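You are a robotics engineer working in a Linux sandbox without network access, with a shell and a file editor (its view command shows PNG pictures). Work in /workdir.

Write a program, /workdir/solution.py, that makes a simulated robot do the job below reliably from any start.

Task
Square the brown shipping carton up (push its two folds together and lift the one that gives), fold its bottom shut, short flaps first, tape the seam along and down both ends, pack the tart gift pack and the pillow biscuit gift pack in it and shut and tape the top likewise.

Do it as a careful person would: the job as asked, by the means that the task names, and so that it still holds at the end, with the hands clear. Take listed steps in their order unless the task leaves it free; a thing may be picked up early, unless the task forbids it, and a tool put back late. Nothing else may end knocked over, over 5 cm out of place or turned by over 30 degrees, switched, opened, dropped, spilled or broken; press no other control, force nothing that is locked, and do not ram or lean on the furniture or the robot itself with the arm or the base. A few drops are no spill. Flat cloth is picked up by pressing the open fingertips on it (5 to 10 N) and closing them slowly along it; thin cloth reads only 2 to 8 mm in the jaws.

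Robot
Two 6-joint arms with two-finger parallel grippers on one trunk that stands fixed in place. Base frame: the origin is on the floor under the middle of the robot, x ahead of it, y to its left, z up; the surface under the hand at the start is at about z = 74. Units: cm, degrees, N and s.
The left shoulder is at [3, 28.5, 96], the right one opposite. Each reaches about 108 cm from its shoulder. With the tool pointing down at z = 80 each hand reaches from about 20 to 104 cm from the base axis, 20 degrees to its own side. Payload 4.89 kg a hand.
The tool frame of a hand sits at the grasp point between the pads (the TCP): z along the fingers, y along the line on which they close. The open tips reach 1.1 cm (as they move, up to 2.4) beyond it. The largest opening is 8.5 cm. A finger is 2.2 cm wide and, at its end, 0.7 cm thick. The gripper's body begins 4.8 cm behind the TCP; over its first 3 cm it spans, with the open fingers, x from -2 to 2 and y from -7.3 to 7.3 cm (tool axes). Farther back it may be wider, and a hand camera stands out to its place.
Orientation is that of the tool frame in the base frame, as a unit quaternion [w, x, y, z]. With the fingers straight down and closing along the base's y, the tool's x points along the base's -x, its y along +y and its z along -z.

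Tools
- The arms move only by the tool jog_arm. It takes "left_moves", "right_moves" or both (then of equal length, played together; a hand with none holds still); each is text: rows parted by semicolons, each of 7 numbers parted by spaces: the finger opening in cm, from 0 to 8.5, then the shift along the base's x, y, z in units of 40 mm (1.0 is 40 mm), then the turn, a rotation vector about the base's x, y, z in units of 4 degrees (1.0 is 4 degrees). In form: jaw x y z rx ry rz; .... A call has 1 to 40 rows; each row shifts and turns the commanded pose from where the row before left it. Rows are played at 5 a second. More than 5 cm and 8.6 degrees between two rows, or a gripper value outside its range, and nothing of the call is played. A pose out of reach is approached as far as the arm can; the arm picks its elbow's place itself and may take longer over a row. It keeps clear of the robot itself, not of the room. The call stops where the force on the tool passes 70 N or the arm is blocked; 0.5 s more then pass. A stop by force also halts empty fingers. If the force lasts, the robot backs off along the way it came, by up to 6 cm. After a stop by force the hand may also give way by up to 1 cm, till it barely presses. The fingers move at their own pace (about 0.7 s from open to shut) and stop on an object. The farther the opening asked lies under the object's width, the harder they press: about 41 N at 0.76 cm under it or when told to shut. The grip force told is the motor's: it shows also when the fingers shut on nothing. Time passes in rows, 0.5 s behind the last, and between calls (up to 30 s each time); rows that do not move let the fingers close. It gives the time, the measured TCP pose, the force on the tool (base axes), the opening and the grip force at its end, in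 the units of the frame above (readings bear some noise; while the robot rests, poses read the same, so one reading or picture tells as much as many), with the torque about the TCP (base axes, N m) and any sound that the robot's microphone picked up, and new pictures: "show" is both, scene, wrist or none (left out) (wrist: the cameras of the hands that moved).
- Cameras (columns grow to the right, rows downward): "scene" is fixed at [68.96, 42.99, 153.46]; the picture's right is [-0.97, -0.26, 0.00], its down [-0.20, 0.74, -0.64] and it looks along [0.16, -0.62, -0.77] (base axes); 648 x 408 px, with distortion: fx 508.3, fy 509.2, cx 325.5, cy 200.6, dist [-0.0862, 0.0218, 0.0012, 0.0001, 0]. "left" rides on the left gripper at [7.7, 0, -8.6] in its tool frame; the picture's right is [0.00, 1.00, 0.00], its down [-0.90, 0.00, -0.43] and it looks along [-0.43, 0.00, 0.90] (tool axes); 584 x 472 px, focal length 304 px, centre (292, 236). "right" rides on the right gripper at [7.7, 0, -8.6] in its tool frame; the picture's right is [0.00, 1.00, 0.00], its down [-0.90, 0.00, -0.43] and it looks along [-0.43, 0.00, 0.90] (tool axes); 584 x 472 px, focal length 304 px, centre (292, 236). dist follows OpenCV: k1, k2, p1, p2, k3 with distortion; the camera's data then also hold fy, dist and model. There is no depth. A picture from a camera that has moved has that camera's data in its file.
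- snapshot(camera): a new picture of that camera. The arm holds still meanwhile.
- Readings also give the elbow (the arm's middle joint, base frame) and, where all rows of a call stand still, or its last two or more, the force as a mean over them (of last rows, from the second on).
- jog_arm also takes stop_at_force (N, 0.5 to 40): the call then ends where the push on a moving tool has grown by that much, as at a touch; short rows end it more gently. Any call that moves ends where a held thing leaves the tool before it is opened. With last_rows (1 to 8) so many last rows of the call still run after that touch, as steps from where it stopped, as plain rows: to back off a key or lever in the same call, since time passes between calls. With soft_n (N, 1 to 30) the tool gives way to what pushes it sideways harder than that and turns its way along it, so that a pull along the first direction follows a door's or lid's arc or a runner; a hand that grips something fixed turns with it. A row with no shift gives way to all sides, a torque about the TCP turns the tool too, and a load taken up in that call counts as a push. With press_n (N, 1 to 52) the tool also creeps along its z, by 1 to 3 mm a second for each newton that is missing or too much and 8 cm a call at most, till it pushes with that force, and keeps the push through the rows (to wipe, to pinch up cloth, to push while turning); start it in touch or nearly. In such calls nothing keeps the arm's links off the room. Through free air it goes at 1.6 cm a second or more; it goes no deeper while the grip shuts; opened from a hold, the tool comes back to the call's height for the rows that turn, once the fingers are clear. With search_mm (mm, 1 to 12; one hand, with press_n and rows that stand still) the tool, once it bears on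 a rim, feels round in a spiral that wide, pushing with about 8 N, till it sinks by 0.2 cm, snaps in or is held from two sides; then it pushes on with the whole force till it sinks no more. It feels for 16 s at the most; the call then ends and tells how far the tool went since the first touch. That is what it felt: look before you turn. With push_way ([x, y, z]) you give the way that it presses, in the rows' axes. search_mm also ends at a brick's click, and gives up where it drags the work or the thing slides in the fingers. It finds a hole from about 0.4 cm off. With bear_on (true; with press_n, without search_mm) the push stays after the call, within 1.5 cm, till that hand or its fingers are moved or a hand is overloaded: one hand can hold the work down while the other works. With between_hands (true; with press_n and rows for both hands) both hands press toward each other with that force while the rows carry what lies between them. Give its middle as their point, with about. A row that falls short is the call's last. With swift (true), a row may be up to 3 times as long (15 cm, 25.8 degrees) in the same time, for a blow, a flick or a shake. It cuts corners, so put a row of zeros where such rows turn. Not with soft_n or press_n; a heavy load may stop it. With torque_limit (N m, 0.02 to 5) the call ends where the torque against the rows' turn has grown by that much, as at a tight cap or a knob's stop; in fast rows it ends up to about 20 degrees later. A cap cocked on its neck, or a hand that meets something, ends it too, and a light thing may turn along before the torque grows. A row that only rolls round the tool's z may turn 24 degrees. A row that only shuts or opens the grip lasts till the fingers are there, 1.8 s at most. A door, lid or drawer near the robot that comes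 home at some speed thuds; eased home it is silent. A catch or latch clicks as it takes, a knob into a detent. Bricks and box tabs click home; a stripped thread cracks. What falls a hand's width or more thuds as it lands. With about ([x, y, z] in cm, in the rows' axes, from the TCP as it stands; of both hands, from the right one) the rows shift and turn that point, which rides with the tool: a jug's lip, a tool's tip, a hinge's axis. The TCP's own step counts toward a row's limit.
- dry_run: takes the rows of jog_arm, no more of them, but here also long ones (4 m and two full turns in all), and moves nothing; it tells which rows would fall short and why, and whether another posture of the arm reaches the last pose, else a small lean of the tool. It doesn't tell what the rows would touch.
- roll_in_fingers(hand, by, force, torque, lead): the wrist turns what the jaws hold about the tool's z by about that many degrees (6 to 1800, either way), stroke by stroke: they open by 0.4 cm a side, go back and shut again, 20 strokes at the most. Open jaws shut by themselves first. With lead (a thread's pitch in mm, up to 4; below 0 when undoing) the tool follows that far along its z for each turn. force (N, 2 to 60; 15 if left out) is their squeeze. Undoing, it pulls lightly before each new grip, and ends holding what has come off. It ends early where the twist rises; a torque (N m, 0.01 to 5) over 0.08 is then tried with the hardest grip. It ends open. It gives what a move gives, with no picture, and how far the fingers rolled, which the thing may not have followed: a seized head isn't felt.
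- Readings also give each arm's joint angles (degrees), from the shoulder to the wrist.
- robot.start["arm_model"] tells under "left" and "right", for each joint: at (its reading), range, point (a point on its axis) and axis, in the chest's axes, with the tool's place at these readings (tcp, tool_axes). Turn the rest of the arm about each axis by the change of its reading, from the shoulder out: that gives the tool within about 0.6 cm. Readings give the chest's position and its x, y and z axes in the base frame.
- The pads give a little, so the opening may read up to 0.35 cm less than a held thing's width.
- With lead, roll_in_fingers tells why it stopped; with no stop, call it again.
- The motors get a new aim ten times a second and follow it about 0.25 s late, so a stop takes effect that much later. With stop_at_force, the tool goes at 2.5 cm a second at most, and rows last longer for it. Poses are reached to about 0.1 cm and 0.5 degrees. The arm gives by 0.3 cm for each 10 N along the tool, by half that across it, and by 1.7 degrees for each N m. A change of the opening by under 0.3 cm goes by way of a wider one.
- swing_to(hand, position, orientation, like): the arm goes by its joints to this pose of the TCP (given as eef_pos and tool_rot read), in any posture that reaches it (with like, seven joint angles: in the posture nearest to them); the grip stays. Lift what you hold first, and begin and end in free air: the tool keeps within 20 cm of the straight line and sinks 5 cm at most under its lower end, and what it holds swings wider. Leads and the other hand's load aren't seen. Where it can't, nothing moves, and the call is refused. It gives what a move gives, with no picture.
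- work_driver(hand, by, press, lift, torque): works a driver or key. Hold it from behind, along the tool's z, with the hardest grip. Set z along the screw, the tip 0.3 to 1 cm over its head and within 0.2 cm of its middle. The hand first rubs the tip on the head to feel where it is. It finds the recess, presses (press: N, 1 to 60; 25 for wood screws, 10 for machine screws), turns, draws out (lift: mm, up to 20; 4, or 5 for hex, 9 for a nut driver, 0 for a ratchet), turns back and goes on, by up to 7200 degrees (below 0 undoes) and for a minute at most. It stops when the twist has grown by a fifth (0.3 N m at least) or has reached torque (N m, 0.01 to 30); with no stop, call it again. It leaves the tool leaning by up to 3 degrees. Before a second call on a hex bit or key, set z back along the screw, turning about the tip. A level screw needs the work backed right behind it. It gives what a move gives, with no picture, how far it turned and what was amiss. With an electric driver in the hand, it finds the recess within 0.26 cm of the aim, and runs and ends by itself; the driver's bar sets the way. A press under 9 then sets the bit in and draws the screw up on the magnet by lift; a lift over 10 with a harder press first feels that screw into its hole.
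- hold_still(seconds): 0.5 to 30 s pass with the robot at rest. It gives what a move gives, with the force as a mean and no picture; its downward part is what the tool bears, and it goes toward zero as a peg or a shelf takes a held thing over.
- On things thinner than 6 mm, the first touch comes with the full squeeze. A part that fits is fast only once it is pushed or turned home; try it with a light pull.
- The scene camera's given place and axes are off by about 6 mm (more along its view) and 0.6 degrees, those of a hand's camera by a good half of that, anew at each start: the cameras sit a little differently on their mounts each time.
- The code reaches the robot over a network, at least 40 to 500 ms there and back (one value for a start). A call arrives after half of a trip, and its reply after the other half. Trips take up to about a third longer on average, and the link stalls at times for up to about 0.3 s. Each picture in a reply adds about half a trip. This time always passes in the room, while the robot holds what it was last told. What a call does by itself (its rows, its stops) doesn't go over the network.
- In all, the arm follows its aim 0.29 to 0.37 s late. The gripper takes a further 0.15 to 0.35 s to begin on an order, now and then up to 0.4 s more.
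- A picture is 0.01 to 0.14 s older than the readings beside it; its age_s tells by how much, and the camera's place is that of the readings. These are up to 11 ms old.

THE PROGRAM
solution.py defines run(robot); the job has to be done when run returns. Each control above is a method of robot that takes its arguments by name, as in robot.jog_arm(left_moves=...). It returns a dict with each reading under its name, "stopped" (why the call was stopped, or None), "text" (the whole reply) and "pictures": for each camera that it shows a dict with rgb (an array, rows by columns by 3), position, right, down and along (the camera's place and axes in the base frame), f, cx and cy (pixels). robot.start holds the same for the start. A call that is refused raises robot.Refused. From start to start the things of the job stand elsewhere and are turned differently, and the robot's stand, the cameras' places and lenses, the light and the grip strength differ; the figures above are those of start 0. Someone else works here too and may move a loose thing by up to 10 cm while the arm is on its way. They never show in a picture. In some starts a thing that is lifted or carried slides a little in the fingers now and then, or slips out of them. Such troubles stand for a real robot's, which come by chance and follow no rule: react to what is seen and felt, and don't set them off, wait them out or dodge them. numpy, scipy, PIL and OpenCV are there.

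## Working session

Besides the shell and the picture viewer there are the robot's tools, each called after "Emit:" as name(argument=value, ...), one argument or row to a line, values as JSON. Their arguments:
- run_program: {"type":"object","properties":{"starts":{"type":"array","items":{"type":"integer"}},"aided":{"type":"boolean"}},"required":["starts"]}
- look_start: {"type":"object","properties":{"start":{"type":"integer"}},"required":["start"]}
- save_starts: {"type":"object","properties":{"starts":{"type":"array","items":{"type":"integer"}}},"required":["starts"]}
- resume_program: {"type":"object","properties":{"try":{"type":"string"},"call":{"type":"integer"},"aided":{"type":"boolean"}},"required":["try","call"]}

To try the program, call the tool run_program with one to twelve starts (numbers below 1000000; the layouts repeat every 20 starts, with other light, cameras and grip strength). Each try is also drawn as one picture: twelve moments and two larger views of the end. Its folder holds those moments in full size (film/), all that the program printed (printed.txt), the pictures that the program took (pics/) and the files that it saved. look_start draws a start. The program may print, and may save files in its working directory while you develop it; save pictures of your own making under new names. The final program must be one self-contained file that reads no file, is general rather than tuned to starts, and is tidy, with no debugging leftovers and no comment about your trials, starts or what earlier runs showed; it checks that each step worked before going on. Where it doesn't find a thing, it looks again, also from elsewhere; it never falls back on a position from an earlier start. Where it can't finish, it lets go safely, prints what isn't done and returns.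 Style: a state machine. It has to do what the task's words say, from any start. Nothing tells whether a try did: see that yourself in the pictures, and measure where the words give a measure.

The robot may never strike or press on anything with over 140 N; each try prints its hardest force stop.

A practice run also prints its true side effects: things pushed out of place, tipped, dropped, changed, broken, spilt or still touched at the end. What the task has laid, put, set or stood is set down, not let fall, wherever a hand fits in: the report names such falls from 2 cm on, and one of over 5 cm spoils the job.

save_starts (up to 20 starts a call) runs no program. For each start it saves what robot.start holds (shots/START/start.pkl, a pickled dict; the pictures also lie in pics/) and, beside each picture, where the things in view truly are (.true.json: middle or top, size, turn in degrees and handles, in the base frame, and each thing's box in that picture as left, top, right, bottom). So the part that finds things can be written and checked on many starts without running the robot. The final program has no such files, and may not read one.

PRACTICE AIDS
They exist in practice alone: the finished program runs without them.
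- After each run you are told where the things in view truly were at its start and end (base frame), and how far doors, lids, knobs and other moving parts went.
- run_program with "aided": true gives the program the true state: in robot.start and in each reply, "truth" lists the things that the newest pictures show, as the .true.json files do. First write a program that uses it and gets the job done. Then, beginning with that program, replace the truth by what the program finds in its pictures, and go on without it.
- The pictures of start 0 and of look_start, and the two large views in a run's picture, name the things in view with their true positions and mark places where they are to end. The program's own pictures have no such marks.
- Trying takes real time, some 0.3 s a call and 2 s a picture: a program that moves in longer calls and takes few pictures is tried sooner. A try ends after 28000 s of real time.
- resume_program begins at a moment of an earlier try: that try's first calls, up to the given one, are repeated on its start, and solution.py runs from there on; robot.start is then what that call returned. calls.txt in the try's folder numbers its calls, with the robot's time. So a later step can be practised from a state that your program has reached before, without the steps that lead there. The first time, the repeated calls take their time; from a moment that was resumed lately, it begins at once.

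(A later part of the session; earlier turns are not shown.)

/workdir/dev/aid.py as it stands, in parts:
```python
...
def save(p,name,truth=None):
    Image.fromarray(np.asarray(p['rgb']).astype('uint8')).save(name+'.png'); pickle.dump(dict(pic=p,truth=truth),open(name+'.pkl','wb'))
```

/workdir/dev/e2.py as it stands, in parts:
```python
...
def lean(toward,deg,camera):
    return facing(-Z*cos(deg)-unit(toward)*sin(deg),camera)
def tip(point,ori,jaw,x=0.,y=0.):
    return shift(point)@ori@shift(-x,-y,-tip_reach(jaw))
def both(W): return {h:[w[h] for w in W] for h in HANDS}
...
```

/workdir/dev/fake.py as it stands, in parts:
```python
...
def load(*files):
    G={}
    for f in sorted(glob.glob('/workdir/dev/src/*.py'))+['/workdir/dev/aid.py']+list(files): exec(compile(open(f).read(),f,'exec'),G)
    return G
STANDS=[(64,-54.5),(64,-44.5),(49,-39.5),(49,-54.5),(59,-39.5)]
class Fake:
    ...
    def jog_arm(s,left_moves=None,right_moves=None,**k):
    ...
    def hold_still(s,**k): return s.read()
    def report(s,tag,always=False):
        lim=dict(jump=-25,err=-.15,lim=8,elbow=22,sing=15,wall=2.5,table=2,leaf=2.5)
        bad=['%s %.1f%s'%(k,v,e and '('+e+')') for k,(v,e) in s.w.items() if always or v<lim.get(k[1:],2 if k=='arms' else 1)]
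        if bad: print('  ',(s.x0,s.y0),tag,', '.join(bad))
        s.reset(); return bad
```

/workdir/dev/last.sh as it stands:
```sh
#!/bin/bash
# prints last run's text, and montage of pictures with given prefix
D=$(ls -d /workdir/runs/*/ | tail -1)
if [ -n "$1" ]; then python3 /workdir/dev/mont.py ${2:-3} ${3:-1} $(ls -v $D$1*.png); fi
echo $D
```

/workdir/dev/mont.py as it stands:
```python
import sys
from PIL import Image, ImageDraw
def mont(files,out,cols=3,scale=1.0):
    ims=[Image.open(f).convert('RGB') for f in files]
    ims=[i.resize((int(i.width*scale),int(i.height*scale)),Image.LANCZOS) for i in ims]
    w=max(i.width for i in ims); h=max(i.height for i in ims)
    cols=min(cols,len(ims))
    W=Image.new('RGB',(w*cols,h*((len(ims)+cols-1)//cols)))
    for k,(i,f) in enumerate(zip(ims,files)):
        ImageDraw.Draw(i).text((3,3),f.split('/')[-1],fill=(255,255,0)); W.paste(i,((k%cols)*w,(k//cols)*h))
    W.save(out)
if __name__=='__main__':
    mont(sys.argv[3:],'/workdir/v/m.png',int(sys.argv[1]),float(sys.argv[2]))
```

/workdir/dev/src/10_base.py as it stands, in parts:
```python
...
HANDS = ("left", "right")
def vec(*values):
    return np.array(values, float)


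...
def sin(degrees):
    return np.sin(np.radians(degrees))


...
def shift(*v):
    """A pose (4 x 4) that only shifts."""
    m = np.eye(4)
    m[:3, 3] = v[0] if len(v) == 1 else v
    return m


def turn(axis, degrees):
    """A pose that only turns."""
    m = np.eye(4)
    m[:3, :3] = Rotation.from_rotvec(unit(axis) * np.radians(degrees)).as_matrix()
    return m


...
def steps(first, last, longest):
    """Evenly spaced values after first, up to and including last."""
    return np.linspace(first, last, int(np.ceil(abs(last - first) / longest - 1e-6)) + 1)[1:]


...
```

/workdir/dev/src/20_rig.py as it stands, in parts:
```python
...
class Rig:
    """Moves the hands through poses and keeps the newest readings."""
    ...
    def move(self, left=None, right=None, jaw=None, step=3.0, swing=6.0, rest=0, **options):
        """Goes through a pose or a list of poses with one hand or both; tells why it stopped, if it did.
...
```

Emit:
resume_program(
  try="013_start19",
  call=118,
  aided=true,
)

```text
start 19: the program ran to its end; ended at 264 s after 32 calls; force stops 0; side effects: parcel back bottom is still touched; parcel gun is still touched; picture: runs/015_start19/film.png
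truly, at the start (base frame, cm): brown shipping carton middle [76.4, -8.3, 74.2], turned -91.0 degrees; tart gift pack middle [73.0, 10.5, 75.9], turned 12.0 degrees; brown shipping carton inside top [72.0, -8.2, 81.3], turned -91.0 degrees; pillow biscuit gift pack middle [91.5, 10.1, 75.9], turned 178.0 degrees; brown shipping carton back bottom flap middle [67.5, -22.1, 75.1], turned to 0.0 degrees (shut 90.0, open 0.0); blue tape gun middle [74.3, -44.5, 76.9], turned 2.0 degrees; brown shipping carton back wall middle [76.1, -22.3, 75.1], turned to 178.0 degrees (shut 90.0, open 0.0); brown shipping carton back top flap middle [84.7, -22.5, 75.1], turned to 0.0 degrees (shut 90.0, open 0.0); brown shipping carton front bottom flap middle [67.8, -8.2, 74.2], turned to 0.0 degrees (shut 90.0, open 0.0); brown shipping carton left bottom flap middle [68.3, -5.1, 74.8], turned to 0.0 degrees (shut 90.0, open 0.0); brown shipping carton left wall middle [76.5, -5.3, 74.8], turned to 2.0 degrees (shut 90.0, open 0.0); brown shipping carton front top flap middle [85.1, -8.5, 74.2], turned to 0.0 degrees (shut 90.0, open 0.0); brown shipping carton left top flap middle [84.7, -5.5, 74.8], turned to 0.0 degrees (shut 90.0, open 0.0)
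truly, at the end (base frame, cm): brown shipping carton inside top [66.1, -11.6, 90.6], turned -17.0 degrees; pillow biscuit gift pack middle [91.5, 10.1, 75.9], turned 178.0 degrees; brown shipping carton back bottom flap middle [67.4, -8.2, 91.2], turned to 90.3 degrees (shut 90.0, open 0.0); brown shipping carton left bottom flap middle [59.9, -9.8, 90.8], turned to 89.9 degrees (shut 90.0, open 0.0); brown shipping carton back wall middle [68.5, -4.8, 86.1], turned to 91.4 degrees (shut 90.0, open 0.0); blue tape gun middle [63.3, -10.7, 107.5], turned 77.0 degrees; brown shipping carton front bottom flap middle [65.1, -15.0, 91.2], turned to 90.2 degrees (shut 90.0, open 0.0); brown shipping carton right bottom flap middle [72.6, -13.4, 90.8], turned to 89.9 degrees (shut 90.0, open 0.0); brown shipping carton left wall middle [56.5, -8.7, 86.1], turned to 88.6 degrees (shut 90.0, open 0.0); brown shipping carton right wall middle [76.0, -14.5, 86.1], turned to 88.6 degrees (shut 90.0, open 0.0); brown shipping carton back top flap middle [68.4, -4.9, 77.5], turned to 1.7 degrees (shut 90.0, open 0.0); brown shipping carton left top flap middle [56.5, -8.7, 77.9], turned to 0.0 degrees (shut 90.0, open 0.0)
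truly, parts that move: brown shipping carton back bottom flap turns from 90 (shut) to 0 (open) degrees: 0 at the start, 0 to 90.3 on the way, 90.3 at the end; brown shipping carton back wall turns from 90 (shut) to 0 (open) degrees: 178 at the start, 91.3 to 178 on the way, 91.4 at the end; brown shipping carton back top flap turns from 90 (shut) to 0 (open) degrees: 0 at the start, 0 to 1.7 on the way, 1.7 at the end; brown shipping carton front bottom flap turns from 90 (shut) to 0 (open) degrees: 0 at the start, 0 to 90.4 on the way, 90.2 at the end; brown shipping carton left bottom flap turns from 90 (shut) to 0 (open) degrees: 0 at the start, 0 to 90 on the way, 89.9 at the end; brown shipping carton left wall turns from 90 (shut) to 0 (open) degrees: 2 at the start, 2 to 88.7 on the way, 88.6 at the end; brown shipping carton front top flap turns from 90 (shut) to 0 (open) degrees: 0 at the start, -1.2 to 0 on the way, -0.7 at the end; brown shipping carton left top flap turns from 90 (shut) to 0 (open) degrees: 0 at the start, 0 to 0 on the way, 0 at the end
#1 : ang [88.7] Bb=90 Fb=90 Ft=-1 Lb=90 Rb=90 K [ 66.3 -11.6  86.1] x[ 0.96 -0.29  0.  ] z[0. 0. 1.]
#3 held roller [ 2.9 -0.1  1.2] R [ 1.4 -0.6  4.2] L [-1.1 -0.1  9.2]
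#4 (3, 0.6) roller [ 2.9 -0.1  1.2] R [ 1.  -0.9  8.9] L [-0.9 -0.5 10.3]
#5 (3, 1.1) roller [ 2.9 -0.1  1.2] R [0.7 0.9 2.1] L [-1.1 -0.5  9. ]
#6 (3, 1.4) roller [3.  0.  1.4] R [ 0.4 -0.3 -3.8] L [-2.  -0.8 11.4]
#7 (3, 1.6) roller [2.9 0.1 1.6] R [-0.7  0.3 -3.8] L [-2.  -0.7 11. ]
#8 (3, 1.8) roller [3.  0.  1.8] R [ 0.1 -0.3 -4. ] L [-1.7  0.  11.2]
#9 (3, 2.1) roller [ 2.9 -0.   2.1] R [ 1.7  0.6 -4.1] L [-0.8 -0.9 10.7]
#10 (3, 2.5) roller [ 3.  -0.   2.5] R [ 0.6  0.9 -4.3] L [-1.2  0.7 10.9]
#11 (3, 3) roller [3. 0. 3.] R [ 0.6 -0.  -3.9] L [-0.9 -0.7 11.3]
#12 (3, 4) roller [ 2.9 -0.1  4.1] R [ 1.   0.2 -4.2] L [-0.7 -1.1 11. ]
#13 (4, 2) roller [ 4. -0.  2.] R [-0.3  0.2 -3.8] L [-2.3 -1.3 11. ]
  !14  heard: rip
#14 (4, 0.9) roller [ 3.9 -0.1  1.2] R [-0.2  0.8  4.1] L [-1.3 -0.2 10.1]
  !15  heard: rip
#15 (2, 0.9) roller [ 2.1 -0.1  1.2] R [ 0.7 -0.1  3.4] L [ 0.1 -0.4 10. ]
#16 (2, 1.55) roller [2.  0.  1.5] R [-0.5  0.7 -4.4] L [-1.7 -0.9 10.9]
#17 (1, 1.55) roller [ 1.  -0.   1.5] R [ 0.4  1.  -4.8] L [-0.2 -0.2 10.6]
#18 (0, 1.55) roller [-0.1 -0.   1.5] R [-0.2 -0.5 -3.8] L [-0.8 -0.1 10.5]
#19 (-1, 1.55) roller [-1.  -0.1  1.5] R [ 0.3  1.  -4.5] L [-0.8  0.1  9.8]
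#20 (-2, 1.55) roller [-2.  -0.   1.5] R [-0.2  0.4 -4.4] L [-1.2 -0.7 10.2]
#21 (-3, 1.55) roller [-3.  -0.   1.5] R [ 0.1 -0.4 -5. ] L [-0.3 -0.1 10.3]
#23 : ang [88.6] Bb=90 Bt=2 Fb=90 Ft=-1 Lb=90 Rb=90 K [ 66.2 -11.6  86.1] x[ 0.96 -0.29 -0.  ] z[0. 0. 1.]
  !24  heard: snap, rip
#24 (-3, 0.9) roller [-3.  -0.1  1.2] R [0.  0.3 3.1] L [-0.5 -0.1  9.3]
  !25  heard: rip
#25 (-5, 0.9) roller [-4.9 -0.2  1.2] R [ 1.6 -0.5  3.3] L [-0.5  0.3 10.3]
#26 (-5, 1.9) roller [-5.  -0.1  1.9] R [ 0.6  0.2 -3.9] L [-1.4 -0.7 10.7]
#27 (-5.5, 1.9) roller [-5.5 -0.1  2. ] R [ 0.1  0.1 -3.6] L [-0.3  0.1 10.1]
#28 (-6, 1.9) roller [-6.  -0.2  2. ] R [ 0.1  0.9 -3.5] L [-0.7 -0.1 10.5]
#29 (-7, 1.9) roller [-7.1 -0.2  2. ] R [ 0.7  0.  -3.8] L [-0.7 -0.8  9.8]
#30 (-8, 1.9) roller [-8.  -0.2  2. ] R [-0.3 -0.2 -4.7] L [-0.3 -0.6  9.7]
#32 : ang [88.6] Bb=90 Bt=2 Fb=90 Lb=90 Rb=90 K [ 66.3 -11.6  86.1] x[ 0.96 -0.29 -0.  ] z[ 0. -0.  1.]
```

```bash
cd /workdir && D=$(dev/last.sh); head -c -1300 ${D}printed.txt; python3 - <<EOF
from PIL import Image
ims=[Image.open('${D}%s_l.png'%k).crop((30,150,584,400)) for k in 'ab']
o=Image.new('RGB',(1110,560)); o.paste(ims[0],(0,0)); o.paste(ims[1],(0,250)); o.paste(Image.open('runs/013_start19/c_r.png').crop((360,40,584,400)).resize((336,540)),(560,0)); o.save('v/m.png')
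EOF
```

```text
#1 : ang [88.7] Bb=90 Fb=90 Ft=-1 Lb=90 Rb=90 K [ 66.3 -11.6  86.1] x[ 0.96 -0.29  0.  ] z[0. 0. 1.]
#3 held roller [ 2.9 -0.1  1.2] R [ 1.4 -0.6  4.2] L [-1.1 -0.1  9.2]
#4 (3, 0.6) roller [ 2.9 -0.1  1.2] R [ 1.  -0.9  8.9] L [-0.9 -0.5 10.3]
#5 (3, 1.1) roller [ 2.9 -0.1  1.2] R [0.7 0.9 2.1] L [-1.1 -0.5  9. ]
#6 (3, 1.4) roller [3.  0.  1.4] R [ 0.4 -0.3 -3.8] L [-2.  -0.8 11.4]
#7 (3, 1.6) roller [2.9 0.1 1.6] R [-0.7  0.3 -3.8] L [-2.  -0.7 11. ]
#8 (3, 1.8) roller [3.  0.  1.8] R [ 0.1 -0.3 -4. ] L [-1.7  0.  11.2]
#9 (3, 2.1) roller [ 2.9 -0.   2.1] R [ 1.7  0.6 -4.1] L [-0.8 -0.9 10.7]
#10 (3, 2.5) roller [ 3.  -0.   2.5] R [ 0.6  0.9 -4.3] L [-1.2  0.7 10.9]
#11 (3, 3) roller [3. 0. 3.] R [ 0.6 -0.  -3.9] L [-0.9 -0.7 11.3]
#12 (3, 4) roller [ 2.9 -0.1  4.1] R [ 1.   0.2 -4.2] L [-0.7 -1.1 11. ]
#13 (4, 2) roller [ 4. -0.  2.] R [-0.3  0.2 -3.8] L [-2.3 -1.3 11. ]
  !14  heard: rip
#14 (4, 0.9) roller [ 3.9 -0.1  1.2] R [-0.2  0.8  4.1] L [-1.3 -0.2 10.1]
  !15  heard: rip
#15 (2, 0.9) ro
```

View /workdir/v/m.png

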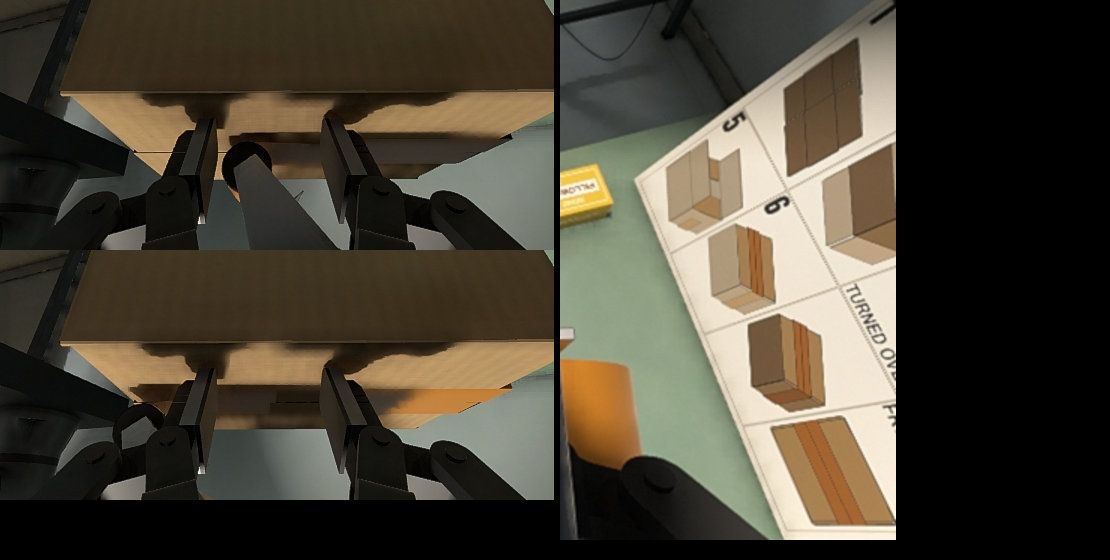

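```bash
cd /workdir
cd dev && cat > t2.py <<'EOF'
from fake import *
G=load('/workdir/dev/e2.py'); globals().update({k:v for k,v in G.items() if not k.startswith('__')})
def clamp(C,psi,beta,half=7.35,jaw=6):
    return {h:C@turn(Y,psi)@tip(vec(0,s*half,0),lean(s*Y,b,s*Y),jaw,x=-1.1) for h,s,b in zip(HANDS,(1,-1),beta)}
for beta,p0,yaw in (((40,30),-60,-20),((45,30),-60,0),((45,30),-65,-20),((50,35),-60,-20),((50,30),-55,-10)):
    print(beta,p0,yaw)
    for st in STANDS:
        f=Fake(st); g=Rig(f); O=vec(*st,74); x=max(67,st[0]+9)
        C=shift(x,st[1]+31,86)@turn(Z,yaw)
        g.move(**clamp(shift(0,0,12)@C,p0,beta,10),jaw=6); f.report('go')
        g.move(**clamp(C,p0,beta,10)); g.move(**clamp(C,p0,beta)); f.report('grab')
        g.move(**both([clamp(shift(0,0,3*sin(180*t)-4.5*t)@C,p0+90*t,beta) for t in steps(0,1,.1)])); f.report('turn')
        g.move(**clamp(shift(0,0,-4.5)@C,p0+90,beta,10)); f.report('off')
EOF
python3 t2.py
```

```text
(40, 30) -60 -20
   (64, -54.5) turn Lerr -26.4, Lelbow 2.0, Ltable -5.9
   (64, -54.5) off Lerr -25.7, Lelbow 2.0, Ltable -5.7
   (64, -44.5) turn Lerr -7.8, Lelbow 2.0, Ltable -0.5
   (64, -44.5) off Lerr -8.0, Lelbow 2.0, Ltable -0.6
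   (49, -54.5) turn Lelbow 11.8
   (49, -54.5) off Lelbow 15.2
(45, 30) -60 0
(45, 30) -65 -20
   (64, -54.5) turn Lerr -13.4, Lelbow 2.0, Ltable -3.8
   (64, -54.5) off Lerr -12.5, Lelbow 2.0, Ltable -3.4
   (64, -44.5) off Lelbow 22.0
(50, 35) -60 -20
   (64, -54.5) turn Lerr -16.2, Lelbow 2.0, Ltable -3.7
   (64, -54.5) off Lerr -15.8, Lelbow 2.0, Ltable -3.8
   (64, -44.5) turn Lelbow 13.9
   (64, -44.5) off Lelbow 11.9
(50, 30) -55 -10
```

```bash
cd /workdir
cat > dev/src/10_base.py <<'EOF'
import itertools

import cv2
import numpy as np
from scipy import ndimage, optimize
from scipy.spatial.transform import Rotation

# ---------------------------------------------------------------- sizes (cm)

TABLE = 74.0                        # height of the table top
LONG, SHORT = 20.0, 14.0            # the carton's walls, from fold to fold
BOARD = 0.35
FLAP = 7.15
LONG_HINGE, SHORT_HINGE = 5.05, 4.65    # the flaps' creases, from the middle of the walls
PACK = np.array([12.5, 5.6, 3.8])
ROLLER = 1.1                        # radius of the tape gun's roller
TAPE_WIDTH = 4.8
TAPE_END = 5.5                      # how far the tape goes down each end
FINGER = 1.1                        # half the width of a finger


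# ---------------------------------------------------------------- geometry

X, Y, Z = np.eye(3)
HANDS = ("left", "right")
SIDE = {"left": 1, "right": -1}


def vec(*values):
    return np.array(values, float)


def unit(v):
    return np.asarray(v, float) / np.linalg.norm(v)


def sin(degrees):
    return np.sin(np.radians(degrees))


def cos(degrees):
    return np.cos(np.radians(degrees))


def wrap(degrees, period=360.0):
    return (degrees + period / 2) % period - period / 2


def shift(*v):
    """A pose (4 x 4) that only shifts."""
    m = np.eye(4)
    m[:3, 3] = v[0] if len(v) == 1 else v
    return m


def turn(axis, degrees):
    """A pose that only turns about a unit axis."""
    x, y, z = axis
    cross = np.array([[0, -z, y], [z, 0, -x], [-y, x, 0]])
    m = np.eye(4)
    m[:3, :3] += sin(degrees) * cross + (1 - cos(degrees)) * cross @ cross
    return m


def facing(z, x):
    """The turn whose z axis is z and whose x axis is as near to x as can be."""
    z = unit(z)
    x = unit(x - z * np.dot(x, z))
    m = np.eye(4)
    m[:3, :3] = np.stack([x, np.cross(z, x), z], 1)
    return m


def level(x, y, z, yaw):
    return shift(x, y, z) @ turn(Z, yaw)


def place(pose, points):
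    return np.asarray(points, float) @ pose[:3, :3].T + pose[:3, 3]


def inverse(pose):
    return np.linalg.inv(pose)


def heading(pose):
    return np.degrees(np.arctan2(pose[1, 0], pose[0, 0]))


def between(a, b):
    """Shift and rotation vector (degrees) that lead from pose a to pose b."""
    return b[:3, 3] - a[:3, 3], np.degrees(Rotation.from_matrix(b[:3, :3] @ a[:3, :3].T).as_rotvec())


def blend(a, b, part):
    d, w = between(a, b)
    m = a.copy()
    m[:3, :3] = Rotation.from_rotvec(np.radians(w * part)).as_matrix() @ a[:3, :3]
    m[:3, 3] += d * part
    return m


def steps(first, last, longest):
    """Evenly spaced values after first, up to and including last."""
    return np.linspace(first, last, max(1, int(np.ceil(abs(last - first) / longest - 1e-6))) + 1)[1:]


def lean(toward, degrees, camera):
    """The turn of a tool that points down, its body leaning toward a level direction."""
    return facing(-Z * cos(degrees) - unit(toward) * sin(degrees), camera)


def tip_reach(jaw):
    """How far the fingertips stand beyond the tool's centre point."""
    return float(np.interp(jaw, [0, 2, 4, 5, 6, 7, 8.5], [2.36, 2.35, 2.2, 2.08, 1.9, 1.65, 1.12]))


def tip(point, orientation, jaw, x=0.0, y=0.0):
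    """The tool pose that puts the spot (x, y) of the fingertips' end on a point."""
    return shift(point) @ orientation @ shift(-x, -y, -tip_reach(jaw))


def each(poses):
    """A list of {hand: pose} as {hand: list of poses}."""
    return {hand: [p[hand] for p in poses] for hand in poses[0]}


def raised(poses, by):
    return {hand: shift(0, 0, by) @ pose for hand, pose in poses.items()}


EOF
cat > dev/src/20_rig.py <<'EOF'
# ---------------------------------------------------------------- the two arms

class Trouble(Exception):
    """A step did not work."""


class Arm:
    """One arm's chain of joints, to foresee what it can reach."""

    def __init__(self, model, chest):
        self.at = np.array(model["at"], float)
        self.low, self.high = np.array(model["range"], float).T
        self.points = np.array(model["point"], float) + chest
        self.axes = np.array(model["axis"], float)
        self.tool = shift(np.array(model["tcp"]) + chest)
        self.tool[:3, :3] = np.array(model["tool_axes"]).T

    def forward(self, angles):
        """The tool's pose, and a point on each joint's axis and that axis."""
        m, points, axes = np.eye(4), [], []
        for point, axis, by in zip(self.points, self.axes, angles - self.at):
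            points.append(place(m, point))
            axes.append(m[:3, :3] @ axis)
            m = m @ shift(point) @ turn(axis, by) @ shift(-point)
        return m @ self.tool, np.array(points), np.array(axes)

    def solve(self, goal):
        """Joint angles for a tool pose in the arm's usual posture, and by how much they miss it."""
        angles = self.at.copy()
        for _ in range(60):
            pose, points, axes = self.forward(angles)
            d, w = between(pose, goal)
            miss = np.r_[d, 20 * np.radians(w)]
            if np.linalg.norm(miss) < 0.05:
                break
            slope = np.vstack([np.cross(axes, pose[:3, 3] - points).T, 20 * axes.T])
            step = np.degrees(np.linalg.solve(slope.T @ slope + np.eye(len(angles)), slope.T @ miss))
            angles += step * min(1, 12 / np.abs(step[:-1]).max())
            angles[:-1] = np.clip(angles[:-1], self.low[:-1], self.high[:-1])
        angles[-1] = wrap(angles[-1])
        return angles, np.linalg.norm(miss)

    def spare(self, goal):
        """Degrees left to the nearest joint stop or to a stretched elbow; below 0 if out of reach."""
        angles, miss = self.solve(goal)
        room = np.minimum(angles - self.low, self.high - angles)
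        room[3] -= 12
        return -miss if miss > 0.1 else room[self.high > self.low].min()


class Rig:
    """Moves the hands through poses and keeps the newest readings."""

    def __init__(self, robot):
        self.robot = robot
        self.now = robot.start
        self.arms = {h: Arm(self.now["arm_model"][h], vec(*self.now["chest position"])) for h in HANDS}
        self.aim = {h: self.pose(h) for h in HANDS}
        self.jaw = {h: min(8.5, self.width(h)) for h in HANDS}
        self.heard = ""

    def pose(self, hand):
        w, x, y, z = self.now[hand + "_tool_rot"]
        m = shift(self.now[hand + "_eef_pos"])
        m[:3, :3] = Rotation.from_quat([x, y, z, w]).as_matrix()
        return m

    def force(self, hand):
        return vec(*self.now.get(hand + "_mean force", self.now[hand + "_wrist_force"]))

    def width(self, hand):
        return float(self.now[hand + "_gripper_width"])

    def move(self, left=None, right=None, jaw=None, step=3.0, swing=6.0, rest=0, **options):
        """Goes through a pose or a list of poses with one hand or both; tells why it stopped, if it did.

        jaw is one opening for the moving hands, or one for each by name. step (cm) and swing
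        (degrees) are the longest row; rest rows stand still at the end.
        """
        ways = {h: [w] if isinstance(w, np.ndarray) else list(w)
                for h, w in zip(HANDS, (left, right)) if w is not None}
        if jaw is not None:
            self.jaw.update(jaw if isinstance(jaw, dict) else {h: jaw for h in ways})
        at = {h: self.aim[h] for h in ways}
        rows = []
        for i in range(max(len(w) for w in ways.values())):
            to = {h: w[min(i, len(w) - 1)] for h, w in ways.items()}
            gaps = [between(at[h], to[h]) for h in ways]
            count = max(max(np.linalg.norm(d) / step, np.linalg.norm(w) / swing) for d, w in gaps)
            parts = steps(0, 1, 1 / max(count, 1))
            rows += [{h: blend(at[h], to[h], part) for h in ways} for part in parts]
            at = to
        rows += [at] * rest
        for batch in np.array_split(rows, (len(rows) + 39) // 40):
            stopped = self._play(batch, options)
            if stopped:
                return stopped
        return None

    def _play(self, rows, options):
        moves = {}
        for hand in rows[0]:
            lines = []
            for row in rows:
                d, w = between(self.aim[hand], row[hand])
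                lines.append(" ".join("%.5f" % v for v in (self.jaw[hand], *(d / 4), *(w / 4))))
                self.aim[hand] = row[hand]
            moves[hand + "_moves"] = "; ".join(lines)
        self.now = self.robot.jog_arm(**moves, **options)
        self.heard += " ".join(line for line in self.now["text"].split("\n") if line.startswith("heard"))
        if self.now["stopped"] or "out of reach" in self.now["text"]:
            self.aim = {h: self.pose(h) for h in HANDS}
        return self.now["stopped"]

    def go(self, left=None, right=None, **options):
        """A move that has to get through."""
        stopped = self.move(left, right, **options)
        if stopped:
            raise Trouble("a move was " + stopped.split(";")[0])

    def way(self, hand, goal, height):
        """Up, across at a height and down again, rolling the way that the wrist's stops allow."""
        start = self.aim[hand]
        roll = self.now[hand + "_joint angles"][-1] - self.arms[hand].solve(goal)[0][-1]
        roll *= -np.sign(self.arms[hand].axes[-1] @ self.arms[hand].tool[:3, 2])
        first, last = (shift(0, 0, max(0, height - p[2, 3])) @ p for p in (start, goal))
        parts = np.linspace(0, 1, 5)
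        return [blend(first, last @ turn(Z, -roll), t) @ turn(Z, roll * t) for t in parts] + [goal]

    def travel(self, goals, height=0.0, jaw=None):
        for attempt in range(2):
            ways = {h: self.way(h, goal, height) for h, goal in goals.items()}
            stopped = self.move(**ways, jaw=jaw, step=4.0, swing=8.0)
            if not stopped or "left the tool" not in stopped or any(self.jaw[h] == 0 for h in goals):
                break
        if stopped:
            raise Trouble("a move was " + stopped.split(";")[0])

    def touch(self, hand, goal, force=3.0, step=0.3):
        """Creeps toward a pose; tells whether something was met on the way."""
        return bool(self.move(**{hand: goal}, stop_at_force=force, step=step))

    def grip(self, hands, jaw, rest=6):
        self.move(**{h: self.aim[h] for h in hands}, jaw=jaw, rest=rest)

    def wait(self, seconds):
        self.now = self.robot.hold_still(seconds=seconds)


EOF
python3 - <<'EOF'
import pickle
s=pickle.load(open('/workdir/shots/0/start.pkl','rb')); print([k for k in s]); print(s['chest position'], s['left_joint angles'])
EOF
grep -h -o "[a-z_ ]*mean force.*" runs/01[3-5]*/printed.txt | head -3
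```

```text
['stopped', 'text', 't', 'left_eef_pos', 'left_tool_rot', 'left_wrist_force', 'left_torque', 'left_gripper_width', 'left_grip_force', 'left_joint angles', 'left_elbow', 'right_eef_pos', 'right_tool_rot', 'right_wrist_force', 'right_torque', 'right_gripper_width', 'right_grip_force', 'right_joint angles', 'right_elbow', 'chest position', 'chest axes', 'pictures', 'arm_model']
[0.01, 0.01, 96.0] [12.4, 14.1, 0.0, 95.2, 109.3, 90.0, 12.4]
right_mean force: [1.11, -0.22, 5.23]
```

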